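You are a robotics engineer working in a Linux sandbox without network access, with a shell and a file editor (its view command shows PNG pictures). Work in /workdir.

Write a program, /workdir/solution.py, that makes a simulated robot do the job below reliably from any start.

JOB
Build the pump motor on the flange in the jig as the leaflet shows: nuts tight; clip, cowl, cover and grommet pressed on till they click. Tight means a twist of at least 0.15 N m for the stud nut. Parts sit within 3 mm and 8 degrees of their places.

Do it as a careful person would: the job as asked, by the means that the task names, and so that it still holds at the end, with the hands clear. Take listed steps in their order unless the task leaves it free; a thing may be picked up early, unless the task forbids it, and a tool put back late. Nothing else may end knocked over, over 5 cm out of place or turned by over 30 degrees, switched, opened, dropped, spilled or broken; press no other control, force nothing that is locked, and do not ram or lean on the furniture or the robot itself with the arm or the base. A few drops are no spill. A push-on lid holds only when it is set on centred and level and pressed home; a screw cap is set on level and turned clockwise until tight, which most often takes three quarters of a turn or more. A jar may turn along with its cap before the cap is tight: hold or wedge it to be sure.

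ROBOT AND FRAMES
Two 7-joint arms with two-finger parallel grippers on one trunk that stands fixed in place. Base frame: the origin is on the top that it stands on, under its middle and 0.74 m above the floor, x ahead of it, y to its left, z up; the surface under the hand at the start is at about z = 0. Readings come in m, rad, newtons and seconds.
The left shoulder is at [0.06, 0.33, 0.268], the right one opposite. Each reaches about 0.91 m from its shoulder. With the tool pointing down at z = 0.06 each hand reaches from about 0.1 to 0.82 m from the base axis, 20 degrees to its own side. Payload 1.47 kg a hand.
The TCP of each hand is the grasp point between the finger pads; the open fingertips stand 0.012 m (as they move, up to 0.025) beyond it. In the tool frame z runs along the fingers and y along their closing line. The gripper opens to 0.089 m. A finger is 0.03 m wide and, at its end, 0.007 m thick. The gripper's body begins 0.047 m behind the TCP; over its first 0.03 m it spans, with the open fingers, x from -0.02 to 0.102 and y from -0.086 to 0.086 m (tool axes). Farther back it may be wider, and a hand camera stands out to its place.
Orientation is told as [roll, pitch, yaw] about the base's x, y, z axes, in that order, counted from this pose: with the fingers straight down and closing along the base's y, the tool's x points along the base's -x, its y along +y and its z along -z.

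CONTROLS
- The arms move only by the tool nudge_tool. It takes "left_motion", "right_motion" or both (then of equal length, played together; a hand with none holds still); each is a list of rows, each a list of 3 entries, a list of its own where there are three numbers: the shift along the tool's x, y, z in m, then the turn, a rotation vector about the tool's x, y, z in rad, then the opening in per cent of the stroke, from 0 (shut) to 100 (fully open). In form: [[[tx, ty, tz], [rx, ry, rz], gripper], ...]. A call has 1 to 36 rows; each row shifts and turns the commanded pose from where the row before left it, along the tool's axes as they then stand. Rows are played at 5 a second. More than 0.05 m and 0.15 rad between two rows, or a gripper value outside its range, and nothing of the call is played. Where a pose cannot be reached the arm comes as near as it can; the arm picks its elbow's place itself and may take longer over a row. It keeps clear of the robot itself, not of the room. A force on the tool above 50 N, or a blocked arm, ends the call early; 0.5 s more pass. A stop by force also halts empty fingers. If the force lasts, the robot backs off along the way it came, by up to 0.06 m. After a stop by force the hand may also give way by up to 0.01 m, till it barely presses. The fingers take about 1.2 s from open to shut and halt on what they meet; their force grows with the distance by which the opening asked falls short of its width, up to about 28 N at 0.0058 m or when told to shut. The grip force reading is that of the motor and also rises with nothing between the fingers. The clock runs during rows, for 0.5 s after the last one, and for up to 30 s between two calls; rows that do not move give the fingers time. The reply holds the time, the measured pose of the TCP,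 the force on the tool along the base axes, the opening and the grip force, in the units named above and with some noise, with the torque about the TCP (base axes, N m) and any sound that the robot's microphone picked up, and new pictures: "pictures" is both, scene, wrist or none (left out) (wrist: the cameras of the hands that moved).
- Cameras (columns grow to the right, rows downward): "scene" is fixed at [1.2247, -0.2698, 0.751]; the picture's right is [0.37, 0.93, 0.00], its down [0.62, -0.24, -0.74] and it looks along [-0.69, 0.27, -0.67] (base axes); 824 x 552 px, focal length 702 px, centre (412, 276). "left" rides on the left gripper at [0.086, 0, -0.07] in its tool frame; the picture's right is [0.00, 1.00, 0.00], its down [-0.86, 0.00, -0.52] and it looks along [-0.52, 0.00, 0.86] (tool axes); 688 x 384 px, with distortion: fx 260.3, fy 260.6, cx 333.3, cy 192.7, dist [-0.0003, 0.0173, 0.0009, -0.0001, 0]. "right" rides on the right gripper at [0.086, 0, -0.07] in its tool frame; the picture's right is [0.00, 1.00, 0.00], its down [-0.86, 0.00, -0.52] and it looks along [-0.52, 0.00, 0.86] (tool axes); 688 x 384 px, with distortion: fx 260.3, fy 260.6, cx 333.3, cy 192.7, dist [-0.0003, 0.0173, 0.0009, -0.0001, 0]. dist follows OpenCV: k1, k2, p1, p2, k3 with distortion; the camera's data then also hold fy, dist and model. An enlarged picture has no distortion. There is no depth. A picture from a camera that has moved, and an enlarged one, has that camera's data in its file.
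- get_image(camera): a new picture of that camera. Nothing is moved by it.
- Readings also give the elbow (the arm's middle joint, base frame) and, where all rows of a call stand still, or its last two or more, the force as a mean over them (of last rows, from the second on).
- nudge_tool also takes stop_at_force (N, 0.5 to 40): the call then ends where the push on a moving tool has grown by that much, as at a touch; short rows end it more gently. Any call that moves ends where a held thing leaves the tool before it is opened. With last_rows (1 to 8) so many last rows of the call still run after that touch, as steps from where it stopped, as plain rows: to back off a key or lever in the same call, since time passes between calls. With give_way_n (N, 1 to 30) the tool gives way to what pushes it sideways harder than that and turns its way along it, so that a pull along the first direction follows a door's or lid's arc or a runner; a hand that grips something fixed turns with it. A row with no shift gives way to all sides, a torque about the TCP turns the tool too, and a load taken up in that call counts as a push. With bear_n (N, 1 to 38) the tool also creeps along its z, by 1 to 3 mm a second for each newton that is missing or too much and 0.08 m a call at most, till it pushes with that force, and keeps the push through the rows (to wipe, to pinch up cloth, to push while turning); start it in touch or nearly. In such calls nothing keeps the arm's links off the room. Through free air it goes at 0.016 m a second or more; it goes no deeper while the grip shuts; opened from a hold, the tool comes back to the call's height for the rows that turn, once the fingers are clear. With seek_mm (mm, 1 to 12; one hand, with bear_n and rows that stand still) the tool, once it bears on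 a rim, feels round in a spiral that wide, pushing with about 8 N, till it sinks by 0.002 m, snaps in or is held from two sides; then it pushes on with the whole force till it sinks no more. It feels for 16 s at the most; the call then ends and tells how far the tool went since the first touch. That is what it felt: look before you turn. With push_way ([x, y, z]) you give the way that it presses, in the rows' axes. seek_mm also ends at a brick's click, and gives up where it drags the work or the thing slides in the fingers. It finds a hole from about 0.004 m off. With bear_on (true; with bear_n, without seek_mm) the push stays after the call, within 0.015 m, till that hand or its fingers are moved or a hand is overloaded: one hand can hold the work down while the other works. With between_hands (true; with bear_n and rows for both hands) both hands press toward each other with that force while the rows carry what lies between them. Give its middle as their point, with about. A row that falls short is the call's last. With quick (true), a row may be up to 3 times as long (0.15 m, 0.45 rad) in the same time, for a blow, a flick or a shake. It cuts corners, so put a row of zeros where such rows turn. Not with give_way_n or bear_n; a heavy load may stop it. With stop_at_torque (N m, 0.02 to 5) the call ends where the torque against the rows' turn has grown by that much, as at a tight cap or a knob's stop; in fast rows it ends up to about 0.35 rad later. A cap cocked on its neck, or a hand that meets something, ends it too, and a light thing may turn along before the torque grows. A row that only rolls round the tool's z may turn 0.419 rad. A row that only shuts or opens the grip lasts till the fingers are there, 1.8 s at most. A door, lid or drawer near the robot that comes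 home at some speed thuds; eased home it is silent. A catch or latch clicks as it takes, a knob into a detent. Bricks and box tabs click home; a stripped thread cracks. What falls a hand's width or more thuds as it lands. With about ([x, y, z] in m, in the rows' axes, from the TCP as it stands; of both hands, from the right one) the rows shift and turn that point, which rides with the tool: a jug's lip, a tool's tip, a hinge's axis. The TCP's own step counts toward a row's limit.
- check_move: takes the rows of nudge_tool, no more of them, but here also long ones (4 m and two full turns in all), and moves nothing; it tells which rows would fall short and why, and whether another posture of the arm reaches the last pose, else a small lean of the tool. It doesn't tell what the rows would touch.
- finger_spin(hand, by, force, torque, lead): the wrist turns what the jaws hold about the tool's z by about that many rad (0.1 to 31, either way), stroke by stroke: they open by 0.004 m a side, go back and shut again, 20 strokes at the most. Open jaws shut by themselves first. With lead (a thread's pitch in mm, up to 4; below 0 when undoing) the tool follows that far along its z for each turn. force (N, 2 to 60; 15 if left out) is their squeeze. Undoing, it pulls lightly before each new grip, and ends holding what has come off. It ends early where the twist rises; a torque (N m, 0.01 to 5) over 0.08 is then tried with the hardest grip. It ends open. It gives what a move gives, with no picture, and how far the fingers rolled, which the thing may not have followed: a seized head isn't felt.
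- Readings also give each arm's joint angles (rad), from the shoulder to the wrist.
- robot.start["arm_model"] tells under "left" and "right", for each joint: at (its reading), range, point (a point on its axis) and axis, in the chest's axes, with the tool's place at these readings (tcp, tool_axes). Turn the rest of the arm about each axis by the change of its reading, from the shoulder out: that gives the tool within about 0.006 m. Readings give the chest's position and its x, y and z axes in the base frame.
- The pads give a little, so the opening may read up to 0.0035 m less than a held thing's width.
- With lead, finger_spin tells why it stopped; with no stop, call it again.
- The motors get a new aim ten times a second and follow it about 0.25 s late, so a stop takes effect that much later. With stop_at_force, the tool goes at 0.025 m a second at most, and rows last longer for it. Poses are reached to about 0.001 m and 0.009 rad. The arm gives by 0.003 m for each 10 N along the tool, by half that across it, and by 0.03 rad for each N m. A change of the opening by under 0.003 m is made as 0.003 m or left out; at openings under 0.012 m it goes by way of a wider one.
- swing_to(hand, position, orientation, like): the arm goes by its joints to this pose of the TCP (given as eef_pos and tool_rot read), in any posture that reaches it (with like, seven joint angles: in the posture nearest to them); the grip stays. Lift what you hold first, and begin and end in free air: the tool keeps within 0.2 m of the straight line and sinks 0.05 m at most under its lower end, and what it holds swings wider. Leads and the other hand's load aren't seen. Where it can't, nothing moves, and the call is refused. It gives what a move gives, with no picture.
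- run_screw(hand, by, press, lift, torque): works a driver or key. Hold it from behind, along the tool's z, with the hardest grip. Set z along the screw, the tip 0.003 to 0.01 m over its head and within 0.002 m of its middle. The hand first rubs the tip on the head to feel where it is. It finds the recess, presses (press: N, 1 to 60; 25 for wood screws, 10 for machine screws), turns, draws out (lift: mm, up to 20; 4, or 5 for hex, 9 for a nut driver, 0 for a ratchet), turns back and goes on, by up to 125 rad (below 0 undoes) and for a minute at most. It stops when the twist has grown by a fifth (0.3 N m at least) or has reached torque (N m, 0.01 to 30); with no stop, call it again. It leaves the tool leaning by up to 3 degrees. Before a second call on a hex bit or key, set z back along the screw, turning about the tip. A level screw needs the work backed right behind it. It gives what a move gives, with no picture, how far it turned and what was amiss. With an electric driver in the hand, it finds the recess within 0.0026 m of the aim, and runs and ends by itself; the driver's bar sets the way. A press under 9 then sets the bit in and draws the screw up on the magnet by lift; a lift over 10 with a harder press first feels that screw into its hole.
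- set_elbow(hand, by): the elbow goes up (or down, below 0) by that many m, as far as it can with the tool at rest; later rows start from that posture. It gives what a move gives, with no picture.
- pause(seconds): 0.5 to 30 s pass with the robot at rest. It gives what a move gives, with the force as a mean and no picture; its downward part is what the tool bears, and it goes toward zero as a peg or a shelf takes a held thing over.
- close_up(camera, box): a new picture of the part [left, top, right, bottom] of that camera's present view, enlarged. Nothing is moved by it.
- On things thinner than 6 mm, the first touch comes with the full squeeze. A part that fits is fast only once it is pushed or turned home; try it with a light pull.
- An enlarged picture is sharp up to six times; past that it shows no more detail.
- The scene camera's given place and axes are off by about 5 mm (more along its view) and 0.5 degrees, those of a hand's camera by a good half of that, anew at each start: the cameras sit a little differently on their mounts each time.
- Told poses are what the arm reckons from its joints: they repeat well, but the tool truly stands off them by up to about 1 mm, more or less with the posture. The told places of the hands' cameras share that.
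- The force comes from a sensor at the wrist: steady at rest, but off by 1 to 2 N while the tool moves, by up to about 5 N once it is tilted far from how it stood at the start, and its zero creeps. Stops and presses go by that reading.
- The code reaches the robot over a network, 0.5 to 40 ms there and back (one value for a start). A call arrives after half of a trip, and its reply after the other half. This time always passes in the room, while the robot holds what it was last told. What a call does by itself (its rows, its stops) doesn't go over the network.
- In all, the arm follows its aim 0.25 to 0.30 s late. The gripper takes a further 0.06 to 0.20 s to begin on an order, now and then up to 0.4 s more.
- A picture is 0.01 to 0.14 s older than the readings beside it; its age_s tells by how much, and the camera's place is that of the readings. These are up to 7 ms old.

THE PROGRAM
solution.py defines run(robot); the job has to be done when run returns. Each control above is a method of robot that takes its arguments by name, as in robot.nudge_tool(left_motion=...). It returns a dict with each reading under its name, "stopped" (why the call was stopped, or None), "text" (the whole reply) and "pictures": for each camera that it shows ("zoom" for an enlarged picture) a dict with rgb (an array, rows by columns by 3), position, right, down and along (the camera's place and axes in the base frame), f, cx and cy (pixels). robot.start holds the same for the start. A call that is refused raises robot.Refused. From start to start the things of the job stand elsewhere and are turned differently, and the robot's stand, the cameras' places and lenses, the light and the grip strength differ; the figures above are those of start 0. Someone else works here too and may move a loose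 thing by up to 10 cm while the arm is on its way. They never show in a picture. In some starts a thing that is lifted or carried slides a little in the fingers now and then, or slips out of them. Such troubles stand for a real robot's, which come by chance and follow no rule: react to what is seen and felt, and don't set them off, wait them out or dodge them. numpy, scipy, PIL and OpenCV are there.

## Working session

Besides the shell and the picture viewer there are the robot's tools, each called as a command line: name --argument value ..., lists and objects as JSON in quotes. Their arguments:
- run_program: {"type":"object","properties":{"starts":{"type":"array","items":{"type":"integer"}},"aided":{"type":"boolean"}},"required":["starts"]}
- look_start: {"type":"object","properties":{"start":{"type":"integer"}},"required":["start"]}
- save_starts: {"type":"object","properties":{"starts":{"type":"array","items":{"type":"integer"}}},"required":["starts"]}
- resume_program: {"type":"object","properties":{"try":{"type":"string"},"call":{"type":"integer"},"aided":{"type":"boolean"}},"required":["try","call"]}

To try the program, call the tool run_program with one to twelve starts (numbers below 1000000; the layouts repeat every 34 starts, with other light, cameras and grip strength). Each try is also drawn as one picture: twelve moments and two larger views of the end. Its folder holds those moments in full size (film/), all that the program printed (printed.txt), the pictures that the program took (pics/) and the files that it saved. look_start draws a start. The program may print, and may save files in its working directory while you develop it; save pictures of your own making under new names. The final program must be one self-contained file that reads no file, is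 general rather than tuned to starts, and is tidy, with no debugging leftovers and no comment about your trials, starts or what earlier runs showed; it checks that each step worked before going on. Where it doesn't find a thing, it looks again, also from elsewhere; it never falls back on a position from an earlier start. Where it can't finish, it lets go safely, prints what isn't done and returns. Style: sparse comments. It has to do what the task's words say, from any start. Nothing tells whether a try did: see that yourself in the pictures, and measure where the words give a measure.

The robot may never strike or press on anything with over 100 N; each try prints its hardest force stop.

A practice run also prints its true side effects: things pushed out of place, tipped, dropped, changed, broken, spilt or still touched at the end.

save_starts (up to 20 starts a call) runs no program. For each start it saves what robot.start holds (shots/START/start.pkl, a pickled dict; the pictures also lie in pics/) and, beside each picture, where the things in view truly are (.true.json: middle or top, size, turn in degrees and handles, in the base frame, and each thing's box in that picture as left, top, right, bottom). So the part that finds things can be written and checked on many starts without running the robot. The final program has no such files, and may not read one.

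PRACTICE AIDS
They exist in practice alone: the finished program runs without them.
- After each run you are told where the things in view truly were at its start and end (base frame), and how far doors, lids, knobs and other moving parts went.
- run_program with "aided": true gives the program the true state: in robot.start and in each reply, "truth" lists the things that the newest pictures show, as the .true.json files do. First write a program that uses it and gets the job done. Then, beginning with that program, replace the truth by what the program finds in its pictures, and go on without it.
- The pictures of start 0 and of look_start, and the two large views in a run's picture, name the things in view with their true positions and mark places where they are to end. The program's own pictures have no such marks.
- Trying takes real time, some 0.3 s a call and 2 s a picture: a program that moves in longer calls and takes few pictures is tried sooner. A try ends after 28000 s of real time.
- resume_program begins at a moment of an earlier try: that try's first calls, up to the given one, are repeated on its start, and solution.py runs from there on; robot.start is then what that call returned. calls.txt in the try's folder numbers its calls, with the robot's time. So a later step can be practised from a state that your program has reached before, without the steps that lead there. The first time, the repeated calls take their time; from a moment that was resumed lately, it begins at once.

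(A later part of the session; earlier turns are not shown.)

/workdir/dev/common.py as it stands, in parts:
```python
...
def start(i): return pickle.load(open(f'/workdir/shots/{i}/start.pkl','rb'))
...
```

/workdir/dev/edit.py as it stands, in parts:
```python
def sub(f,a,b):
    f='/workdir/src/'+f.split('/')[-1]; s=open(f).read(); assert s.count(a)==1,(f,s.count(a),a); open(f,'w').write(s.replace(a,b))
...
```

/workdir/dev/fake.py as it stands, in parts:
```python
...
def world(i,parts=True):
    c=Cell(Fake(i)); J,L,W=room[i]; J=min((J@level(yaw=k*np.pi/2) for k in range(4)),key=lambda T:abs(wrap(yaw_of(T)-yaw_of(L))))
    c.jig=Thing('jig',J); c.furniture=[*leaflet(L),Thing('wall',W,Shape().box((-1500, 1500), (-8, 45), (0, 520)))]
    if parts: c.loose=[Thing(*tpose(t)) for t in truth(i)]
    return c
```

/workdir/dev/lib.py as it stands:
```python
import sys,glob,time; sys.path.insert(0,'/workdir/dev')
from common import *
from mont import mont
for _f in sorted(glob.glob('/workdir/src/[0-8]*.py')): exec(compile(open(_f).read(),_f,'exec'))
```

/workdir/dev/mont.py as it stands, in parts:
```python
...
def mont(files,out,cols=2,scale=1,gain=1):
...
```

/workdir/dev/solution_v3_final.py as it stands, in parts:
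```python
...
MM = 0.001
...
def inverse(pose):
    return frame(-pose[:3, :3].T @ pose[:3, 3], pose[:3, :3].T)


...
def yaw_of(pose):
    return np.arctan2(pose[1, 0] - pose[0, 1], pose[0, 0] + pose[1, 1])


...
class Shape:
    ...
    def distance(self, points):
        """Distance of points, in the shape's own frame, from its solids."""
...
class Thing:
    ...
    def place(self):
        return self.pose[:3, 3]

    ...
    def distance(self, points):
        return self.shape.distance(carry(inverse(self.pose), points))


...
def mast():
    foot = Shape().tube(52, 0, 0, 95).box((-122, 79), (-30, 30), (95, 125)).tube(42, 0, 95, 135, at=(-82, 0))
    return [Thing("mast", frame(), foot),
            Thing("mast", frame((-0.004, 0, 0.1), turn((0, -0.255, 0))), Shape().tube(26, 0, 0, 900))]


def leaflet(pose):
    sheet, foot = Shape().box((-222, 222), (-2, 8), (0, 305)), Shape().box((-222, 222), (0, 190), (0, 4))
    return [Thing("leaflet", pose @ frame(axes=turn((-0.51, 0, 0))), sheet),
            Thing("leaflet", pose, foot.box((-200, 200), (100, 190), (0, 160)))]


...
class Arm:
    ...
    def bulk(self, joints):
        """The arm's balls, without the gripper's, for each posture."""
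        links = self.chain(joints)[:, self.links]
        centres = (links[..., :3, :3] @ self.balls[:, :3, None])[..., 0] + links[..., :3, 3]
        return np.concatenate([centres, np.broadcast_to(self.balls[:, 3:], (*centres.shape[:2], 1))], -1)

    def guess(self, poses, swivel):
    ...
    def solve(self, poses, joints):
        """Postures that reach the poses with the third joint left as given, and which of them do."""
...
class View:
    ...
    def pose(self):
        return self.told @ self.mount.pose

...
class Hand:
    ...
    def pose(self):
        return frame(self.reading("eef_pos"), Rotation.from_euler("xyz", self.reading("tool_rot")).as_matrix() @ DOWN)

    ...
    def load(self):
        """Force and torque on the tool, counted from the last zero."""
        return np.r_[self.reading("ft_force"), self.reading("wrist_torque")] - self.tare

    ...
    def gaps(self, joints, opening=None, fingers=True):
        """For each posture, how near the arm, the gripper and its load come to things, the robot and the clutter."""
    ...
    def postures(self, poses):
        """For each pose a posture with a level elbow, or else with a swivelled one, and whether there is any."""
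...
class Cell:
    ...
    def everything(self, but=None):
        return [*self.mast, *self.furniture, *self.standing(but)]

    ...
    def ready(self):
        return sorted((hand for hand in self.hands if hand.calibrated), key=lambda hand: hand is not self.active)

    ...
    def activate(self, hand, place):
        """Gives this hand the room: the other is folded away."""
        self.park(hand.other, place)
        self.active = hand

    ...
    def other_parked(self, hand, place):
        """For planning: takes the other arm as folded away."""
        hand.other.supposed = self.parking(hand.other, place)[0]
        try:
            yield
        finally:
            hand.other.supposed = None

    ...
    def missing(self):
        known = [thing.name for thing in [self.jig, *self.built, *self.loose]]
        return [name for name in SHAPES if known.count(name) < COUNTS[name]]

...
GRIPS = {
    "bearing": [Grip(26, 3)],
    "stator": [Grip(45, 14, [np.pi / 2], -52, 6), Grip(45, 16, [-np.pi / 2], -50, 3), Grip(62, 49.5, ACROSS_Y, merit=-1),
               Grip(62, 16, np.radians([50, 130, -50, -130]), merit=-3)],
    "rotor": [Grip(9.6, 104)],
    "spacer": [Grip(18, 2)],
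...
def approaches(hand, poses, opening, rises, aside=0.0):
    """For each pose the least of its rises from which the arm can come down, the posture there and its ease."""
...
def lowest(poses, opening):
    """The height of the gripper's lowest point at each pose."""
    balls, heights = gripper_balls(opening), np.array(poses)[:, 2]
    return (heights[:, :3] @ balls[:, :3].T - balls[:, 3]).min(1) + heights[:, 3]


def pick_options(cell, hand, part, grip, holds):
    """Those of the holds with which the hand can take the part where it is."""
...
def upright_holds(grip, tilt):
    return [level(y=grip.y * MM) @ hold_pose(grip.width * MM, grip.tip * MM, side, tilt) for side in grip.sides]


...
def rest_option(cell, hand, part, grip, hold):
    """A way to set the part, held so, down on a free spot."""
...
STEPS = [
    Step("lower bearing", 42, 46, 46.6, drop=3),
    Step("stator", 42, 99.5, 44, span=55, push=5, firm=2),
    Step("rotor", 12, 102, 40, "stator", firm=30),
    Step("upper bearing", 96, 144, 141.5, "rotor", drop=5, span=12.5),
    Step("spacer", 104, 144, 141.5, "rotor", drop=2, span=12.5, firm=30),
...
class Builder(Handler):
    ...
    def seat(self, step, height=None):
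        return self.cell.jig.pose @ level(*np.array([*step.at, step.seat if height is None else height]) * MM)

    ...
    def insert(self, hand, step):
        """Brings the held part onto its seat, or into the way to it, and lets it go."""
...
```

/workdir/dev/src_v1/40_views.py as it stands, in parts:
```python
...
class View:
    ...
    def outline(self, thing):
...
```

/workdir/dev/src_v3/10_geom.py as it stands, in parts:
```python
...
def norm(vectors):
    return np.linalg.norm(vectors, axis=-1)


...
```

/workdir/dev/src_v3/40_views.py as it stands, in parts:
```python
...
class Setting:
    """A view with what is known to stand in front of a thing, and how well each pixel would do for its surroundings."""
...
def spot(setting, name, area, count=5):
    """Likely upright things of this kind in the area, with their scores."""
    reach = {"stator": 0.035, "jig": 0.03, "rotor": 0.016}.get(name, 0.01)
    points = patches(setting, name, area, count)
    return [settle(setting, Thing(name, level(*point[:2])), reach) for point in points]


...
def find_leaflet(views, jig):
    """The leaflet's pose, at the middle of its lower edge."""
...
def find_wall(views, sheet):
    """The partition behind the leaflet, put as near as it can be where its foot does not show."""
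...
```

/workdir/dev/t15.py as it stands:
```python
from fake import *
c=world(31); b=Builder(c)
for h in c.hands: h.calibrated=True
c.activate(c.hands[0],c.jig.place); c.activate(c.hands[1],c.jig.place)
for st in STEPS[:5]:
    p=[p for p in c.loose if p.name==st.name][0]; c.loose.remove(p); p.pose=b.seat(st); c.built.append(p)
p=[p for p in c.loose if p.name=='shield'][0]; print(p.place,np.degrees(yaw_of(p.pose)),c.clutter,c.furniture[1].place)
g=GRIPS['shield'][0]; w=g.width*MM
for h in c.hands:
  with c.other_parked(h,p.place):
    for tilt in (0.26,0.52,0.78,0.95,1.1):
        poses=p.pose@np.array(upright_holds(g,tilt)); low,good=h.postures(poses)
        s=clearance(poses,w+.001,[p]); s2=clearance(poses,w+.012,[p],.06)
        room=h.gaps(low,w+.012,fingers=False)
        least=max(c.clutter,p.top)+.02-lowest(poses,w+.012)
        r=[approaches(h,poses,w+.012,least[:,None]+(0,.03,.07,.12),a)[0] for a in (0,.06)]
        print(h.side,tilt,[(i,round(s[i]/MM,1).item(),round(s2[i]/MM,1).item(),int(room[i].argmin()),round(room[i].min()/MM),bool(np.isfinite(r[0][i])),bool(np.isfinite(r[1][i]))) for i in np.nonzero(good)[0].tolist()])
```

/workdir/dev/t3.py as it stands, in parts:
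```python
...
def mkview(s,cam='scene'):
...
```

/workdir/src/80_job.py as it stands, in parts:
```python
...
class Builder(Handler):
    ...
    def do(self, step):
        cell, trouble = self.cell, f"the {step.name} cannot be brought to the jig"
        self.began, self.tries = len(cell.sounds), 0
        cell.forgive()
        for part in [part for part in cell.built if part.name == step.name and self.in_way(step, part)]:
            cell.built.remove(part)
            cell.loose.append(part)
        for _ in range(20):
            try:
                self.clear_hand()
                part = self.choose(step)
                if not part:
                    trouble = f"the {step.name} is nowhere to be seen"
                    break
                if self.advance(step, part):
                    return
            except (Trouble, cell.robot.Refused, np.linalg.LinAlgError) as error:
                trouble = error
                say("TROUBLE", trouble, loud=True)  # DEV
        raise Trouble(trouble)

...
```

```bash
cd /workdir; ls shots/31 shots/31/pics; sed -n 295,320p src/80_job.py; cat dev/t3.py | head -40
```

```text
shots/31:
pics
start.pkl

shots/31/pics:
000_left.json
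000_left.png
000_left.true.json
000_right.json
000_right.png
000_right.true.json
000_scene.json
000_scene.png
000_scene.true.json
            smooth = good.all() and hand.arm.slack(joints).min() > 0.25 and np.abs(np.diff(joints, axis=0)).max() < 0.5
            if smooth and hand.room(joints).min() > 0.012:
                hand.travel(joints[0])
                return hand.move(corner, over, over, hover, step=0.025)
        hand.travel(reach.joints)
        return hand.move(hover, step=0.02)

    def sight(self, hand, step):
        """Measures the work and the held part from the posture in which they are to meet."""
        cell, mate, mouth = self.cell, self.mate(step), self.mouth(step)
        view, jig = cell.look(hand, cell.jig.place + 0.06 * UP, 0.075), Thing("jig", cell.jig.pose)
        support = fit(jig, [view], freedom(1, 0.7, 0.01, 0.3), 0.002, [*cell.standing(cell.jig), hand.held])
        note("jig", view, jig, support, [*cell.standing(cell.jig), hand.held])  # DEV
        say("  jig", support, (jig.place - cell.jig.place) / MM, np.degrees(wrap(yaw_of(jig.pose) - yaw_of(cell.jig.pose))))  # DEV
        if support > 0.5:
            change = jig.pose @ inverse(cell.jig.pose)
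            for thing in [cell.jig, *cell.built]:
                thing.pose = change @ thing.pose
        if mate is not cell.jig:
            trial, screens, slim = Thing(mate.name, mate.pose), [*cell.standing(mate), hand.held], mate.name == "rotor"
            view = cell.look(hand, carry(mate.pose, mouth - 0.007 * UP), 0.02 if slim else 0.04)
            if (shown_edges(view, trial, screens)[0][:, 2] > mouth[2] - 0.002).sum() > 14:
                support = fit(trial, [view], freedom(0.4, 0.2, 1 if slim else 0.05, 0.8), 0.003, screens)
                mate.pose = trial.pose if support > 0.45 else mate.pose
                note("mate", view, trial, support, screens)  # DEV
                say("  mate", mate.name, support, carry(inverse(cell.jig.pose) @ mate.pose, [(0, 0, 0), mouth]).ravel() / MM, np.degrees(yaw_of(inverse(cell.jig.pose) @ mate.pose)))  # DEV
from lib import *
from col import NM
def tpose(t):
    n=NM[t['name']]; T=level(*t['centre'][:2],0,np.radians(t['yaw']))
    return n,T@level(0,{'stator':.0185,'shield':-.0125}.get(n,0))
def mkview(s,cam='scene'):
    p=dict(s['pictures'][cam])
    if cam!='scene': p['rgb']=cv2.undistort(p['rgb'],np.array([[p['f'],0,p['cx']],[0,p['fy'],p['cy']],[0,0,1]]),np.array(p['dist']))
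    v=View(p,Mount(p)); v.screens=mast(); B=[]
    for side in ('left','right'):
        a=Arm(s,side); q=np.array(s[side+'_joint angles']); T=a.poses(q)[0]; g=gripper_balls(.089); B+=[a.bulk(q)[0]]
        if side==cam: v.screens.append(Thing('hand',frame(s[side+'_eef_pos'],T[:3,:3]),gripper_shape(.089))); B.pop()
        else: B.append(np.c_[carry(T,g[:,:3]),g[:,3]])
    v.balls=np.vstack(B); return v
if __name__=='__main__':
  ims=[]; out={}
  for i in map(int,sys.argv[1:]):
    s=start(i); vs=[mkview(s,c) for c in ('scene','left','right')]; t=time.time(); f=sorted([x for v in vs for x in spot(v,'jig',v.robot,np.array([.45,0,.4]))],key=lambda x:-x[0]); jig=f[0][1]
    L,sc=find_leaflet(vs,jig); W=find_wall(vs,L); rel=inverse(L)@jig.pose; w=inverse(L)@W.pose
    print(i,round(time.time()-t,1),np.array([a for a,b in f[:4]]).round(2),jig.place[:2],'leaf %.2f yaw %.1f'%(sc,np.degrees(yaw_of(L))),'jig',rel[:2,3],round(np.degrees(wrap(yaw_of(rel),np.pi/2))),'wall %.3f %.1f'%(w[1,3],np.degrees(yaw_of(L@w))))
    v=vs[0]; im=v.rgb[:,:,::-1].copy(); out[i]=(jig.pose,L,W.pose)
    for th in leaflet(L)+[W,jig]+mast(): cv2.drawContours(im,cv2.findContours(v.outline(th).astype(np.uint8),cv2.RETR_LIST,cv2.CHAIN_APPROX_NONE)[0],-1,(0,0,255) if th is not W else (0,255,255),2)
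    ims.append(im)
  mont(ims,'/workdir/pics/m0.png',5,.4)
```

```bash
cd /workdir/dev; cat common.py; cat t4.py | head -20; cat ../runs/047_start31/printed.txt; ls ../runs/047_start31 ../runs/047_start31/film; sed -n 1,299p ../src/40_views.py | grep -n "def " ; cat > t16.py <<'E'
from t3 import *
room=pickle.load(open('room.pkl','rb'))
ims=[]
for i in map(int,sys.argv[1:]):
    s=start(i); vs=[mkview(s,c) for c in ('scene','left','right')]
    f=[x for v in vs for x in spot(Setting(v,v.robot),'jig',np.array([.45,0,.5]))]
    sc,jig=max(f,key=first)
    L=find_leaflet(vs,jig); W=find_wall(vs,L)
    room[i]=(jig.pose,L,W.pose); print(i,round(sc,2),jig.place.round(3),L[:2,3].round(3),np.degrees(yaw_of(L)).round(),(inverse(L)@W.pose)[1,3].round(3),flush=True)
    v=vs[0]; im=v.rgb[:,:,::-1].copy()
    for th in leaflet(L)+[W,jig]+mast(): cv2.drawContours(im,cv2.findContours(v.outline(th).astype(np.uint8),cv2.RETR_LIST,cv2.CHAIN_APPROX_NONE)[0],-1,(0,0,255) if th is not W else (0,255,255),2)
    ims.append(im)
pickle.dump(room,open('room.pkl','wb'))
mont(ims,'/workdir/pics/m0.png',4,.5)
E
time python3 t16.py $(seq 20 33)
```

```text
import pickle, json, numpy as np, glob, cv2
np.set_printoptions(precision=4,suppress=True,linewidth=200)
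def start(i): return pickle.load(open(f'/workdir/shots/{i}/start.pkl','rb'))
def truth(i):
    th={}
    for c in ['scene','left','right']:
        for t in json.load(open(f'/workdir/shots/{i}/pics/000_{c}.true.json'))['things']:
            th[(t['name'],tuple(t['centre']))]=t
    return list(th.values())
def loadpic(path):
    d=json.load(open(path+'.json'))
    for k in ('position','right','down','along'): d[k]=np.array(d[k])
    d['rgb']=cv2.imread(path+'.png')[:,:,::-1].copy()
    return d
def ray(p,u,v):
    d=p['right']*(u-p['cx'])/p['f']+p['down']*(v-p['cy'])/p.get('fy',p['f'])+p['along']; return p['position'],d/np.linalg.norm(d)
def tri(obs):
    A=np.zeros((3,3));b=np.zeros(3)
    for p,u,v in obs:
        c,d=ray(p,u,v); M=np.eye(3)-np.outer(d,d); A+=M; b+=M@c
    return np.linalg.solve(A,b)
def onz(p,u,v,z=0):
    c,d=ray(p,u,v); return c+d*(z-c[2])/d[2]
def zooms(run): return [loadpic(f[:-4]) for f in sorted(glob.glob(f'/workdir/runs/{run}/pics/*zoom.png'))]
from t3 import *
room=pickle.load(open('/workdir/dev/room.pkl','rb')); good={};bad={}
for i in range(20):
  s=start(i); J,L,W=room[i]; jig=Thing('jig',J); tr=[tpose(t) for t in truth(i)]
  for cam in sys.argv[1:]:
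    v=mkview(s,cam); t=time.time()
    m=v.robot.copy()
    for th in leaflet(L): m|=grown(v.outline(th),4)
    m|=grown(v.outline(jig),1); area=np.r_[jig.place[:2],.6]; line=[]
    for n in list(SHAPES)[1:]:
        f=spot(v,n,m,area,COUNTS[n]+3)
        for k,(sc,th) in enumerate(f):
            if carry(inverse(W),th.place)[1]>0: continue
            d=[(norm(T[:2,3]-th.place[:2]),nn,T) for nn,T in tr]; d=min(d,key=lambda x:x[0]); ok=d[1]==n and d[0]<.025
            if n in('stand','socket','grommet'): ok=k==0 and d[0]>.02
            (good if ok else bad).setdefault(n,[]).append((round(float(sc),2),i,d[1] if d[0]<.025 else '-',int(np.degrees(wrap(yaw_of(th.pose)-yaw_of(d[2]),PERIODS[n]))) if n in PERIODS else 0))
            if ok and sc>.5: m|=grown(v.outline(th),1)
  print(i,round(time.time()-t,1),end='; ')
print()
for n in good: print(n,len(good[n]),'med',np.median([g[0] for g in good[n]]).round(2),[g[:2] for g in sorted(good[n])[:6]],'yawerr',sorted(abs(g[3]) for g in good[n] if g[0]>.5)[-3:],'\n    BAD',[g[:3] for g in sorted(bad.get(n,[]))[::-1][:5]])
Stopped: no hand can get at the shield. Not done: shield, first nut, second nut, tightening of the first nut, third nut, seal, fan, clip, cowl, connector, capacitor, cover, grommet.
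../runs/047_start31:
calls.txt
film
film.png
pics
printed.txt
solution.py

../runs/047_start31/film:
00_0s.png
01_25s.png
02_59s.png
03_83s.png
04_110s.png
05_170s.png
06_211s.png
07_310s.png
08_458s.png
09_603s.png
10_858s.png
11_967s.png
24:def sample(image, pixels):
30:def blurred(image, sigma):
34:def grown(mask, by):
38:def picture_pose(picture):
46:    def __init__(self, picture):
50:    def learn_bench(self, rgb):
57:    def __init__(self, picture, mount):
64:    def pose(self):
68:    def eye(self):
71:    def pixels(self, points):
75:    def rays(self, pixels):
79:    def point(self, pixel, height):
83:    def scale(self, point):
87:    def inside(self, pixels, margin=0):
90:    def hits(self, thing, pixels):
94:    def box(self, thing):
98:    def may_hide(self, screen, thing):
102:    def render(self, things):
117:    def enlarged(self, image):
121:    def arms(self):
132:    def robot(self):
136:    def covered(self, things, margin):
140:    def tones(self):
144:    def tints(self):
154:    def density(self, colour):
161:    def match(self, colour, known=0):
172:    def __init__(self, view, masked, depth=None, known=0):
177:    def paint(self, name):
181:def likeness(setting, thing, reach):
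199:    def total(image, chosen):
217:def settle(setting, thing, reach):
243:def patches(setting, name, area, count):
258:def spot(setting, name, area, count=5):
265:def evidence(views, colour, points):
275:def find_leaflet(views, jig):
292:def find_wall(views, sheet):
20 0.92 [0.501 0.044 0.   ] [0.582 0.23 ] -0.0 0.19Traceback (most recent call last):
  File "/workdir/dev/t16.py", line 11, in <module>
    for th in leaflet(L)+[W,jig]+mast(): cv2.drawContours(im,cv2.findContours(v.outline(th).astype(np.uint8),cv2.RETR_LIST,cv2.CHAIN_APPROX_NONE)[0],-1,(0,0,255) if th is not W else (0,255,255),2)
                                                                              ^^^^^^^^^
AttributeError: 'View' object has no attribute 'outline'

real	0m1.902s
user	0m1.932s
sys	0m0.158s
```

View /workdir/shots/31/pics/000_scene.png

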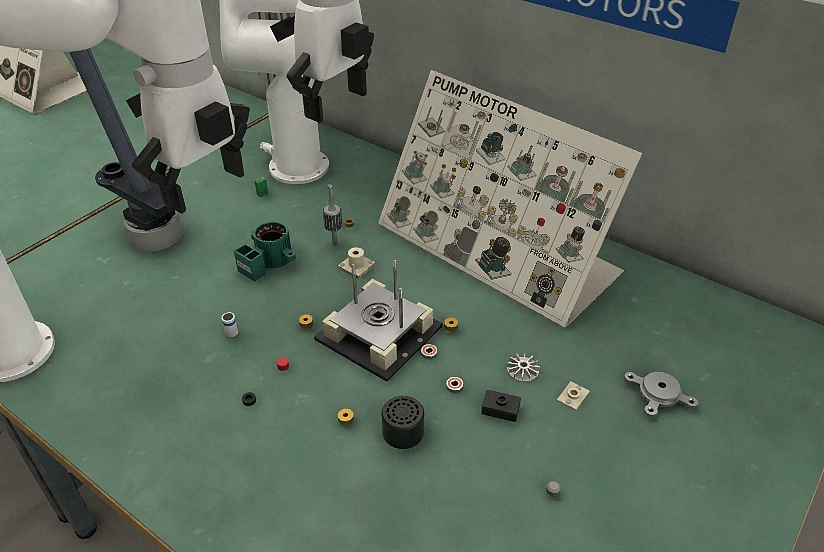

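```bash
cd /workdir/dev; sed -i '/cv2.drawContours/d; /ims.append/d; /^mont/d; /v=vs\[0\]/d' t16.py; time python3 t16.py $(seq 20 33); time python3 t15.py
```

```text
20 0.92 [0.501 0.044 0.   ] [0.582 0.23 ] -0.0 0.19
21 0.87 [ 0.402 -0.05   0.   ] [ 0.468 -0.281] -178.0 0.225
22 0.93 [ 0.404 -0.05  -0.   ] [ 0.372 -0.258] -179.0 0.275
23 0.92 [ 0.498  0.05  -0.   ] [0.566 0.265] 1.0 0.21
24 0.92 [0.505 0.052 0.   ] [0.453 0.272] 3.0 0.22
25 0.91 [ 0.386  0.089 -0.   ] [ 0.521 -0.061] -131.0 0.25
26 0.95 [0.403 0.053 0.   ] [0.473 0.273] 4.0 0.23
27 0.83 [ 0.388 -0.175 -0.   ] [0.505 0.019] -48.0 0.24
28 0.91 [ 0.5    0.049 -0.   ] [0.462 0.238] 1.0 0.285
29 0.84 [ 0.39  -0.108  0.   ] [ 0.595 -0.024] -41.0 0.24
30 0.6 [ 0.354 -0.07  -0.   ] [0.505 0.1  ] -45.0 0.22
31 0.92 [0.503 0.054 0.   ] [0.539 0.261] -4.0 0.24
32 0.89 [ 0.393 -0.099  0.   ] [0.566 0.057] -48.0 0.215
33 0.9 [ 0.356 -0.14   0.   ] [ 0.57  -0.068] -44.0 0.245
[0.9159 0.2005 0.    ] -175.0 0.046 [0.5389 0.2615 0.    ]
left 0.26 []
left 0.52 []
left 0.78 [(10, 0.5, 4.6, 1, -27, False, False), (11, 0.5, 3.4, 1, -13, False, False), (12, 0.5, 3.3, 1, -6, False, False)]
left 0.95 [(10, 0.5, 4.3, 1, -1, False, False), (11, 0.5, 3.5, 1, -13, False, False), (12, 0.5, 2.6, 1, -6, False, False), (13, 0.5, 2.6, 1, 3, False, False)]
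left 1.1 [(9, 0.5, 4.0, 1, -57, False, False), (10, 0.5, 4.0, 1, -23, False, False), (11, 0.5, 3.8, 1, -48, False, False), (12, 0.5, 2.0, 1, -8, False, False), (13, 0.5, 2.0, 1, 13, True, True)]
right 0.26 []
right 0.52 []
right 0.78 []
right 0.95 []
right 1.1 []
real	0m18.584s
user	0m18.436s
sys	0m0.524s

real	0m1.524s
user	0m1.640s
sys	0m0.079s
```

```bash
cd /workdir/dev; cat > t17.py <<'E'
from fake import *
c=world(31); b=Builder(c)
for h in c.hands: h.calibrated=True
c.activate(c.hands[0],c.jig.place); c.activate(c.hands[1],c.jig.place)
for st in STEPS[:5]:
    p=[p for p in c.loose if p.name==st.name][0]; c.loose.remove(p); p.pose=b.seat(st); c.built.append(p)
p=[p for p in c.loose if p.name=='shield'][0]
g=GRIPS['shield'][0]; w=g.width*MM
h=c.hands[0]
print(h.arm.limits)
with c.other_parked(h,p.place):
  for sw in (0,.5,-.5,1,-1):
    for tilt in (0.52,.65,0.78,0.95,1.1,1.2):
        poses=p.pose@np.array(upright_holds(g,tilt)); low,good=h.arm.solve(poses,h.arm.guess(poses,sw))
        for i in np.nonzero(good)[0]:
            arm=h.arm.bulk(low[i])[0]
            d=[((t.distance(arm[:,:3])-arm[:,3])+1*(h.arm.links<3),t.name) for t in c.everything()]
            k=np.argmin([x[0].min() for x in d]); j=d[k][0].argmin()
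            room=h.gaps(low[[i]],w+.012,fingers=False)[0]
            print(sw,tilt,i,low[i].round(2),d[k][1],h.arm.links[j],arm[j].round(3),(room/MM).round(), (lowest(poses[[i]],w+.012)/MM).round())
E
python3 t17.py
```

```text
[[-3.0543  3.0543]
 [-2.0246  2.0595]
 [-3.0543  3.0543]
 [-0.0524  3.1591]
 [-3.0543  3.0543]
 [-1.6581  3.1067]
 [-3.0543  3.0543]]
0 0.78 10 [ 0.12  1.52  0.    0.44  0.49  0.48 -0.67] leaflet 5 [0.692 0.305 0.145 0.048] [  29.  -27.   65.  379.  488.   65. 1000.] [15.]
0 0.78 11 [ 0.15  1.42  0.    0.67  0.06  0.28 -0.08] leaflet 5 [0.694 0.295 0.156 0.048] [  48.  -13.   65.  365.  488.   65. 1000.] [15.]
0 0.78 12 [ 0.17  1.47  0.    0.54 -0.46  0.41  0.61] leaflet 4 [0.364 0.35  0.245 0.058] [  50.   -6.   65.  365.  489.   65. 1000.] [15.]
0 0.95 10 [ 0.16  1.4   0.    0.7   1.11  0.25 -1.26] leaflet 6 [0.755 0.276 0.159 0.05 ] [   4.   -1.   65.  361.  482.   47. 1000.] [15.]
0 0.95 11 [ 0.19  1.39  0.    0.83  0.44 -0.03 -0.43] leaflet 5 [0.661 0.268 0.104 0.048] [  29.  -13.   65.  353.  476.   47. 1000.] [15.]
0 0.95 12 [ 0.12  1.4   0.    0.71 -1.09  0.19  1.2 ] leaflet 4 [0.364 0.362 0.267 0.058] [  48.   -6.   65.  369.  480.   47. 1000.] [15.]
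0 0.95 13 [ 0.21  1.49  0.    0.5  -1.06  0.52  1.35] leaflet 4 [0.364 0.336 0.238 0.058] [  49.    3.   65.  357.  488.   47. 1000.] [15.]
0 1.1 9 [ 0.07  1.47  0.    0.58  1.43  0.56 -1.73] leaflet 6 [0.731 0.356 0.153 0.05 ] [ -17.  -57.   65.  387.  488.   31. 1000.] [14.]
0 1.1 10 [ 0.16  1.39  0.    0.7   1.71  0.25 -1.85] leaflet 6 [0.697 0.303 0.153 0.05 ] [ -16.  -23.   65.  360.  475.   31. 1000.] [14.]
0 1.1 11 [ 0.12  1.44  0.    0.88 -0.18 -0.28  0.14] leaflet 5 [0.637 0.319 0.12  0.048] [  14.  -48.   65.  372.  464.   31. 1000.] [14.]
0 1.1 12 [ 0.12  1.4   0.    0.68 -1.75  0.19  1.85] leaflet 4 [0.364 0.364 0.266 0.058] [  40.   -8.   65.  370.  473.   31. 1000.] [14.]
0 1.1 13 [ 0.22  1.43  0.    0.64 -1.5   0.5   1.76] leaflet 4 [0.366 0.335 0.257 0.058] [  42.   13.   65.  351.  486.   31. 1000.] [14.]
0 1.2 9 [ 0.05  1.46  0.    0.63  1.66  0.6  -1.94] leaflet 6 [0.721 0.364 0.128 0.05 ] [ -24.  -66.   65.  388.  487.   20. 1000.] [10.]
0 1.2 10 [ 0.14  1.38  0.    0.73  2.06  0.31 -2.19] leaflet 6 [0.686 0.308 0.128 0.05 ] [ -29.  -39.   65.  363.  474.   20. 1000.] [10.]
0 1.2 11 [ 0.13  1.51  0.    0.83 -0.11 -0.39  0.09] leaflet 5 [0.63  0.317 0.091 0.048] [   5.  -46.   65.  376.  457.    8. 1000.] [10.]
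0 1.2 12 [ 0.14  1.38  0.    0.71 -2.15  0.26  2.25] leaflet 4 [0.365 0.357 0.271 0.058] [  35.    1.   65.  364.  471.   20. 1000.] [10.]
0 1.2 13 [ 0.23  1.42  0.    0.68 -1.74  0.54  1.99] leaflet 4 [0.366 0.331 0.26  0.058] [  32.   18.   65.  348.  485.   20. 1000.] [10.]
0.5 0.78 10 [-0.01  1.53  0.5   0.49 -0.21  0.44 -0.45] leaflet 4 [0.356 0.369 0.199 0.058] [  29.  -44.   65.  407.  489.   65. 1000.] [15.]
0.5 0.78 11 [-0.03  1.49  0.5   0.6  -0.76  0.36  0.26] leaflet 4 [0.358 0.374 0.213 0.058] [  48.  -42.   65.  408.  488.   65. 1000.] [15.]
0.5 0.78 12 [ 0.06  1.55  0.5   0.44 -1.06  0.53  0.72] leaflet 4 [0.357 0.349 0.196 0.058] [  50.  -28.   65.  393.  488.   65. 1000.] [15.]
0.5 0.95 9 [-0.02  1.59  0.5   0.39  0.4   0.53 -1.2 ] leaflet 4 [0.35  0.372 0.182 0.058] [  -2.  -55.   65.  415.  488.   48. 1000.] [15.]
0.5 0.95 10 [-0.06  1.42  0.5   0.82  0.19  0.09 -0.83] leaflet 4 [0.359 0.386 0.233 0.058] [   4.  -43.   65.  412.  482.   47. 1000.] [15.]
0.5 0.95 11 [-0.1   1.48  0.5   0.7  -1.22  0.12  0.69] leaflet 4 [0.354 0.396 0.214 0.058] [  29.  -61.   65.  424.  476.   47. 1000.] [15.]
0.5 0.95 12 [-0.04  1.45  0.5   0.68 -1.62  0.37  1.26] leaflet 4 [0.359 0.377 0.225 0.058] [  48.  -39.   65.  407.  481.   47. 1000.] [15.]
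0.5 0.95 13 [ 0.11  1.54  0.5   0.47 -1.57  0.65  1.37] leaflet 4 [0.358 0.335 0.198 0.058] [  49.  -15.   65.  382.  488.   47. 1000.] [15.]
0.5 1.1 9 [-0.08  1.49  0.5   0.62  0.88  0.41 -1.65] leaflet 6 [0.731 0.356 0.153 0.05 ] [ -17.  -57.   65.  420.  488.   31. 1000.] [14.]
0.5 1.1 11 [-0.1   1.57  0.5   0.54 -1.82  0.01  1.25] leaflet 4 [0.348 0.395 0.189 0.058] [  14.  -55.   65.  430.  463.   31. 1000.] [14.]
0.5 1.1 12 [-0.05  1.43  0.5   0.74 -2.12  0.36  1.74] leaflet 4 [0.359 0.382 0.231 0.058] [  40.  -40.   65.  410.  476.   31. 1000.] [14.]
0.5 1.1 13 [ 0.06  1.46  0.5   0.66 -1.95  0.66  1.74] leaflet 4 [0.362 0.347 0.22  0.058] [  42.  -15.   65.  386.  487.   31. 1000.] [14.]
0.5 1.2 9 [-0.09  1.49  0.5   0.64  1.15  0.43 -1.91] leaflet 6 [0.721 0.364 0.128 0.05 ] [ -24.  -66.   65.  423.  487.   20. 1000.] [10.]
0.5 1.2 11 [-0.04  1.69  0.5   0.29 -2.18 -0.06  1.62] leaflet 4 [0.34  0.376 0.155 0.058] [   5.  -55.   65.  426.  452.   20. 1000.] [10.]
0.5 1.2 12 [-0.05  1.41  0.5   0.79 -2.42  0.42  2.03] leaflet 4 [0.36  0.383 0.237 0.058] [  35.  -38.   65.  409.  475.   20. 1000.] [10.]
0.5 1.2 13 [ 0.06  1.45  0.5   0.72 -2.15  0.71  1.92] leaflet 4 [0.362 0.348 0.224 0.058] [  32.  -15.   65.  386.  487.   20. 1000.] [10.]
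-0.5 0.78 10 [ 0.21  1.58 -0.5   0.35  1.06  0.58 -0.75] leaflet 5 [0.688 0.297 0.145 0.048] [  29.  -20.   65.  376.  486.   65. 1000.] [15.]
-0.5 0.78 11 [ 0.32  1.49 -0.5   0.59  0.84  0.38 -0.38] leaflet 5 [0.681 0.27  0.148 0.048] [  48.    5.   65.  344.  488.   65. 1000.] [15.]
-0.5 0.78 12 [ 0.32  1.51 -0.5   0.56  0.31  0.39  0.32] leaflet 5 [0.694 0.262 0.176 0.048] [  50.   25.   65.  344.  489.   65. 1000.] [15.]
-0.5 0.95 10 [ 0.32  1.45 -0.5   0.67  1.63  0.42 -1.31] leaflet 6 [0.755 0.276 0.159 0.05 ] [   4.   -1.   65.  340.  483.   47. 1000.] [15.]
-0.5 0.95 11 [ 0.39  1.48 -0.5   0.69  1.35  0.16 -0.85] leaflet 5 [0.653 0.229 0.103 0.048] [  29.   20.   65.  328.  476.   47. 1000.] [15.]
-0.5 0.95 12 [ 0.38  1.43 -0.5   0.84  0.07  0.04  0.55] leaflet 5 [0.681 0.271 0.153 0.048] [  48.    7.   65.  326.  481.   47. 1000.] [15.]
-0.5 0.95 13 [ 0.36  1.5  -0.5   0.59 -0.44  0.39  1.2 ] leaflet 4 [0.365 0.309 0.277 0.058] [  49.   45.   65.  337.  489.   47. 1000.] [15.]
-0.5 1.1 9 [ 0.2   1.5  -0.5   0.59  1.9   0.71 -1.71] leaflet 6 [0.731 0.356 0.153 0.05 ] [ -17.  -57.   65.  369.  488.   31. 1000.] [14.]
-0.5 1.1 10 [ 0.34  1.42 -0.5   0.75  2.1   0.42 -1.75] leaflet 6 [0.697 0.303 0.153 0.05 ] [ -16.  -23.   65.  334.  479.   31. 1000.] [14.]
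-0.5 1.1 11 [ 0.39  1.53 -0.5   0.57  1.98  0.07 -1.45] leaflet 6 [0.766 0.227 0.108 0.05 ] [  14.   16.   65.  334.  464.   31. 1000.] [14.]
-0.5 1.1 13 [ 0.38  1.46 -0.5   0.68 -0.95  0.33  1.69] fan 6 [0.773 0.148 0.108 0.05 ] [  42.   50.   65.  329.  486.   31. 1000.] [14.]
-0.5 1.2 9 [ 0.21  1.48 -0.5   0.66  2.1   0.76 -1.89] leaflet 6 [0.721 0.364 0.128 0.05 ] [ -24.  -66.   65.  366.  488.   20. 1000.] [10.]
-0.5 1.2 10 [ 0.34  1.4  -0.5   0.8   2.37  0.48 -2.01] leaflet 6 [0.686 0.308 0.128 0.05 ] [ -29.  -39.   65.  332.  478.   20. 1000.] [10.]
-0.5 1.2 11 [ 0.36  1.54 -0.5   0.51  2.6   0.08 -2.08] leaflet 6 [0.758 0.228 0.092 0.05 ] [   5.    7.   65.  340.  460.   20. 1000.] [10.]
-0.5 1.2 13 [ 0.39  1.46 -0.5   0.69 -1.24  0.37  1.98] fan 6 [0.765 0.146 0.092 0.05 ] [  32.   34.   65.  327.  484.   20. 1000.] [10.]
1 0.78 10 [-0.05  1.65  1.    0.36 -0.82  0.54 -0.32] leaflet 4 [0.412 0.384 0.192 0.052] [  29.  -55.   65.  420.  487.   65. 1000.] [15.]
1 0.78 11 [-0.11  1.6   1.    0.53 -1.34  0.51  0.36] leaflet 4 [0.421 0.398 0.203 0.052] [  48.  -48.   65.  432.  487.   65. 1000.] [15.]
1 0.78 12 [ 0.01  1.63  1.    0.37 -1.56  0.64  0.73] leaflet 4 [0.417 0.361 0.199 0.052] [  50.  -36.   65.  401.  487.   65. 1000.] [15.]
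1 0.95 9 [-0.1   1.67  1.    0.39 -0.26  0.52 -1.02] leaflet 4 [0.343 0.352 0.154 0.058] [  -1.  -51.   65.  436.  488.   48. 1000.] [15.]
1 0.95 10 [-0.24  1.62  1.    0.71 -1.01  0.22 -0.16] leaflet 5 [0.662 0.369 0.13  0.048] [   4.  -64.   65.  470.  482.   47. 1000.] [15.]
1 0.95 11 [-0.22  1.61  1.    0.69 -1.74  0.31  0.72] leaflet 4 [0.463 0.392 0.212 0.052] [  29.  -54.   65.  463.  478.   47. 1000.] [15.]
1 0.95 12 [-0.17  1.56  1.    0.71 -2.05  0.55  1.2 ] leaflet 4 [0.351 0.374 0.185 0.058] [  48.  -55.   65.  444.  484.   47. 1000.] [15.]
1 0.95 13 [ 0.01  1.6   1.    0.5  -2.05  0.78  1.35] leaflet 4 [0.425 0.354 0.203 0.052] [  49.  -28.   65.  398.  489.   47. 1000.] [15.]
1 1.1 9 [-0.24  1.61  1.    0.7   0.07  0.3  -1.34] leaflet 6 [0.731 0.356 0.153 0.05 ] [ -17.  -57.   65.  467.  489.   31. 1000.] [14.]
1 1.1 10 [-0.27  1.68  1.    0.76 -0.98  0.01 -0.23] leaflet 5 [0.65  0.37  0.09  0.048] [ -16.  -64.   65.  482.  473.   31. 1000.] [14.]
1 1.1 11 [-0.23  1.65  1.    0.64 -2.18  0.17  1.11] leaflet 4 [0.513 0.371 0.193 0.052] [  14.  -54.   65.  469.  468.   31. 1000.] [14.]
1 1.1 12 [-0.22  1.55  1.    0.81 -2.44  0.54  1.54] leaflet 4 [0.349 0.388 0.186 0.058] [  40.  -59.   65.  457.  480.   31. 1000.] [14.]
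1 1.1 13 [-0.07  1.57  1.    0.71 -2.37  0.82  1.64] leaflet 4 [0.433 0.373 0.207 0.052] [  42.  -43.   65.  419.  488.   31. 1000.] [14.]
1 1.2 9 [-0.25  1.6   1.    0.73  0.44  0.28 -1.69] leaflet 6 [0.721 0.364 0.128 0.05 ] [ -24.  -66.   65.  469.  487.   20. 1000.] [10.]
1 1.2 11 [-0.2   1.66  1.    0.55 -2.62  0.1   1.55] leaflet 5 [0.69  0.317 0.122 0.055] [   5.  -56.   65.  463.  461.   20. 1000.] [10.]
1 1.2 12 [-0.24  1.55  1.    0.86 -2.68  0.57  1.76] leaflet 4 [0.348 0.394 0.186 0.058] [  35.  -54.   65.  463.  478.   20. 1000.] [10.]
1 1.2 13 [-0.1   1.58  1.    0.77 -2.55  0.87  1.78] leaflet 4 [0.434 0.377 0.202 0.052] [  32.  -49.   65.  425.  488.   20. 1000.] [10.]
-1 0.78 11 [ 0.4   1.6  -1.    0.53  1.41  0.53 -0.45] leaflet 5 [0.678 0.263 0.146 0.048] [  48.   11.   65.  353.  487.   65. 1000.] [15.]
-1 0.78 12 [ 0.39  1.63 -1.    0.46  0.95  0.5   0.16] leaflet 5 [0.687 0.252 0.167 0.048] [  50.   30.   65.  358.  488.   65. 1000.] [15.]
-1 0.95 10 [ 0.45  1.56 -1.    0.7   2.07  0.6  -1.25] leaflet 6 [0.755 0.276 0.159 0.05 ] [   4.   -1.   65.  339.  485.   47. 1000.] [15.]
-1 0.95 11 [ 0.52  1.59 -1.    0.7   1.84  0.34 -0.84] leaflet 5 [0.653 0.23  0.103 0.048] [  29.   20.   65.  332.  479.   47. 1000.] [15.]
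-1 0.95 12 [ 0.54  1.63 -1.    0.71  1.17  0.22 -0.02] leaflet 5 [0.659 0.237 0.117 0.048] [  48.   21.   65.  331.  480.   47. 1000.] [15.]
-1 0.95 13 [ 0.49  1.62 -1.    0.6   0.38  0.39  0.88] jig 4 [0.539 0.17  0.19  0.052] [  49.   49.   65.  340.  489.   47. 1000.] [15.]
-1 1.1 9 [ 0.32  1.59 -1.    0.63  2.34  0.86 -1.63] leaflet 6 [0.731 0.356 0.153 0.05 ] [ -17.  -57.   65.  368.  489.   31. 1000.] [14.]
-1 1.1 10 [ 0.5   1.55 -1.    0.81  2.43  0.6  -1.57] leaflet 6 [0.697 0.303 0.153 0.05 ] [ -16.  -23.   65.  329.  481.   31. 1000.] [14.]
-1 1.1 11 [ 0.54  1.62 -1.    0.68  2.3   0.24 -1.26] leaflet 6 [0.766 0.227 0.108 0.05 ] [  14.   16.   65.  329.  470.   31. 1000.] [14.]
-1 1.1 12 [ 0.56  1.69 -1.    0.7   1.26  0.02 -0.07] leaflet 5 [0.646 0.232 0.076 0.048] [  40.    6.   65.  336.  470.   31. 1000.] [14.]
-1 1.1 13 [ 0.56  1.59 -1.    0.77 -0.04  0.21  1.28] jig 4 [0.534 0.169 0.184 0.052] [  42.   43.   65.  325.  486.   31. 1000.] [14.]
-1 1.2 9 [ 0.35  1.59 -1.    0.71  2.52  0.9  -1.77] leaflet 6 [0.721 0.364 0.128 0.05 ] [ -24.  -66.   65.  363.  489.   20. 1000.] [10.]
-1 1.2 10 [ 0.52  1.55 -1.    0.87  2.66  0.63 -1.77] leaflet 6 [0.686 0.308 0.128 0.05 ] [ -29.  -39.   65.  325.  480.   20. 1000.] [10.]
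-1 1.2 11 [ 0.54  1.62 -1.    0.66  2.7   0.21 -1.65] leaflet 6 [0.758 0.228 0.092 0.05 ] [   5.    7.   65.  329.  466.   20. 1000.] [10.]
-1 1.2 12 [ 0.54  1.75 -1.    0.67  1.17 -0.12  0.04] leaflet 5 [0.643 0.24  0.055 0.048] [  35.  -11.   65.  349.  464.    8. 1000.] [10.]
-1 1.2 13 [ 0.56  1.58 -1.    0.78 -0.51  0.19  1.74] fan 6 [0.765 0.146 0.092 0.05 ] [  32.   34.   65.  323.  484.   20. 1000.] [10.]
```

```bash
cd /workdir; cat dev/edit.py; grep -n "import" src/10_geom.py; cat src/05_dev.py; cat > /tmp/e1.py <<'E'
import sys; sys.path.insert(0,'/workdir/dev')
from edit import sub
sub('50_hand','''    def postures(self, poses):
        """For each pose a posture with a level elbow, or else with a swivelled one, and whether there is any."""
        poses = np.array(poses)
        joints, good = self.arm.solve(poses, self.arm.guess(poses, 0.0))''','''    def postures(self, poses, elbow=0.0):
        """For each pose a posture with the elbow swivelled so far, or else otherwise, and whether there is any."""
        poses = np.array(poses)
        joints, good = self.arm.solve(poses, self.arm.guess(poses, elbow))''')
sub('70_grips','def approaches(hand, poses, opening, rises, aside=0.0):','def approaches(hand, poses, opening, rises, aside=0.0, elbow=0.0):')
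sub('70_grips','    low, good = hand.postures(poses)\n','    low, good = hand.postures(poses, elbow)\n')
sub('70_grips','def pick_options(cell, hand, part, grip, holds):','def pick_options(cell, hand, part, grip, holds, elbow=0.0):')
sub('70_grips','(0, 0.03, 0.07, 0.12), aside)','(0, 0.03, 0.07, 0.12), aside, elbow)')
sub('70_grips','''    for _, grip, holds in sorted(batches, key=first, reverse=True):
        for hand in cell.ready():
            with cell.other_parked(hand, part.place):
                options = sorted(pick_options(cell, hand, part, grip, holds), key=lambda option: -option.merit)
                for option in options[:4]:
                    if rest_option(cell, hand, part, grip, option.hold):
                        return option
''','''    batches.sort(key=first, reverse=True)
    for elbow, (_, grip, holds), hand in product(ELBOWS, batches, cell.ready()):
        with cell.other_parked(hand, part.place):
            options = sorted(pick_options(cell, hand, part, grip, holds, elbow), key=lambda option: -option.merit)
            for option in options[:4]:
                if rest_option(cell, hand, part, grip, option.hold):
                    return option
''')
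sub('70_grips','TILTS = (0, 0.26, -0.26, 0.52, -0.5, 0.78, 0.95)\n','TILTS = (0, 0.26, -0.26, 0.52, -0.5, 0.78, 0.95)\nELBOWS = (0, 0.6, -0.6)\n')
sub('10_geom','from functools import','from itertools import product\nfrom functools import')
E
```

```text
def sub(f,a,b):
    f='/workdir/src/'+f.split('/')[-1]; s=open(f).read(); assert s.count(a)==1,(f,s.count(a),a); open(f,'w').write(s.replace(a,b))
def between(f,a,b,new):
    f='/workdir/src/'+f.split('/')[-1]; s=open(f).read(); i=s.index(a); j=s.index(b,i) if b else len(s); open(f,'w').write(s[:i]+new+s[j:])
7:import re
8:from contextlib import contextmanager, suppress
9:from dataclasses import dataclass, replace
10:from functools import cached_property, lru_cache
12:import cv2
13:import numpy as np
14:from scipy.spatial.transform import Rotation
import time as _time, pickle as _pickle, os as _os, sys as _sys  # DEV
_t0 = _time.time(); _n = [0]; _fits = []; _pics = []; _out = [None]  # DEV
def say(*a, loud=False):  # DEV
    if _out[0] is None: _out[0] = open("log.txt", "w")  # DEV
    with np.printoptions(suppress=True, linewidth=200):  # DEV
        for f in [_out[0]] + [_sys.stdout] * bool(loud): print("[%d %.0fs]" % (_n[0], _time.time() - _t0), *[np.round(x, 2) if isinstance(x, (float, np.ndarray, np.floating)) else x for x in a], flush=True, file=f)  # DEV
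def log(hand, r):  # DEV
    _n[0] += 1  # DEV
    extra = [l for l in r["text"].split("\n") if not any(l.startswith(k) for k in ("time_s", "left_", "right_", "chest", "hardest", "stops so")) and "joints allow" not in l]  # DEV
    say("    ", hand.side[0], "t %.1f" % r["time_s"], "p", hand.pose[:3, 3] / MM, "err", (hand.pose[:3, 3] - hand.aim[:3, 3]) / MM, "a", np.degrees(turn_vector(hand.pose[:3, :3] @ hand.aim[:3, :3].T)).round(1), "F", hand.reading("ft_force"), "w %.1f/%.0fN" % (hand.opening / MM, hand.reading("finger_force")), "T", hand.reading("wrist_torque"), "q", hand.joints[[2, 6]], *extra)  # DEV
def keep(cell, view, hand):  # DEV
    _n[0] += 1; _pics.append(_n[0]); _pickle.dump(_pics, open("pics.pkl", "wb")); view.number = _n[0]; view.side = hand.side if hand else "scene"; view.tool = (hand.pose, hand.opening) if hand else None  # DEV
def note(tag, view, thing, support, screens=(), more={}):  # DEV
    _fits.append(dict(more, tag=tag, number=view.number, told=view.told, bench=view.mount.bench, tool=view.tool, side=view.side, camera=view.pose, name=thing.name, pose=thing.pose, support=support, screens=[(s.name, s.pose, s.shape.tubes, s.shape.boxes) for s in [*screens, *view.screens] if s is not thing and view.may_hide(s, thing)]))  # DEV
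    _pickle.dump(_fits, open("fits.pkl", "wb"))  # DEV
_drops = {}  # DEV
def sabotage(hand, rows, options):  # DEV
    return rows  # DEV
```

```bash
cd /workdir; sed -i "s/sub('50_hand'/sub('50_hand.py'/; s/sub('70_grips'/sub('70_grips.py'/; /sub('10_geom'/d" /tmp/e1.py; cat >> /tmp/e1.py <<'E'
sub('10_geom.py','from functools import cached_property, lru_cache\n','from functools import cached_property, lru_cache\nfrom itertools import product\n')
sub('80_job.py','''                trouble = error
                say("TROUBLE", trouble, loud=True)  # DEV''','''                trouble = error
                print(f"Setback at the {step.label}: {trouble}.")
                say("TROUBLE", trouble)  # DEV''')
E
python3 /tmp/e1.py; dev/build.sh; cd dev; time python3 t7.py 31 &
cd /workdir/dev; cat > t18.py <<'E'
from fake import *
rows=[]
for i in range(34):
    c=world(i)
    for p in c.loose:
        d=min(norm((p.place-h.arm.shoulder)[:2]) for h in c.hands)
        rows.append((round(d,3).item(),i,p.name,p.place[:2].round(2).tolist()))
    print(i,c.missing(),end='; ')
rows.sort()
print()
for r in rows[-25:]+rows[:12]: print(r)
E
python3 t18.py; wait
```

```text
2481 solution.py
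0 ['stand', 'socket', 'grommet']; 1 ['stand', 'socket', 'grommet']; 2 ['stand', 'socket', 'grommet']; 3 ['stand', 'socket', 'grommet']; 4 ['stand', 'socket', 'grommet']; 5 ['stand', 'socket', 'grommet']; 6 ['stand', 'socket', 'grommet']; 7 ['stand', 'socket', 'grommet']; 8 ['stand', 'socket', 'grommet']; 9 ['stand', 'socket', 'grommet']; 10 ['stand', 'socket', 'grommet']; 11 ['stand', 'socket', 'grommet']; 12 ['stand', 'socket', 'grommet']; 13 ['stand', 'socket', 'grommet']; 14 ['stand', 'socket', 'grommet']; 15 ['stand', 'socket', 'grommet']; 16 ['stand', 'socket', 'grommet']; 17 ['stand', 'socket', 'grommet']; 18 ['stand', 'socket', 'grommet']; 19 ['stand', 'socket', 'grommet']; 20 ['stand', 'socket', 'grommet']; 21 ['stand', 'socket', 'grommet']; 22 ['stand', 'socket', 'grommet']; 23 ['stand', 'socket', 'grommet']; 24 ['stand', 'socket', 'grommet']; 25 ['stand', 'socket', 'grommet']; 26 ['stand', 'socket', 'grommet']; 27 ['stand', 'socket', 'grommet']; 28 ['stand', 'socket', 'grommet']; 29 ['stand', 'socket', 'grommet']; 31 29s 72 ['shield:move[0.92 0.2 ] t45 w54/13', 'shield slow 9', 'connector t15', 'cover t15', 'grommet:none']Traceback (most recent call last):
  File "/workdir/dev/t18.py", line 4, in <module>
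    c=world(i)
  File "/workdir/dev/fake.py", line 20, in world
    if parts: c.loose=[Thing(*tpose(t)) for t in truth(i)]
                              ~~~~~^^^
  File "/workdir/dev/t3.py", line 4, in tpose
    n=NM[t['name']]; T=level(*t['centre'][:2],0,np.radians(t['yaw']))
      ~~^^^^^^^^^^^
KeyError: 'cable grommet'

real	0m29.644s
user	0m32.135s
sys	0m0.152s
```

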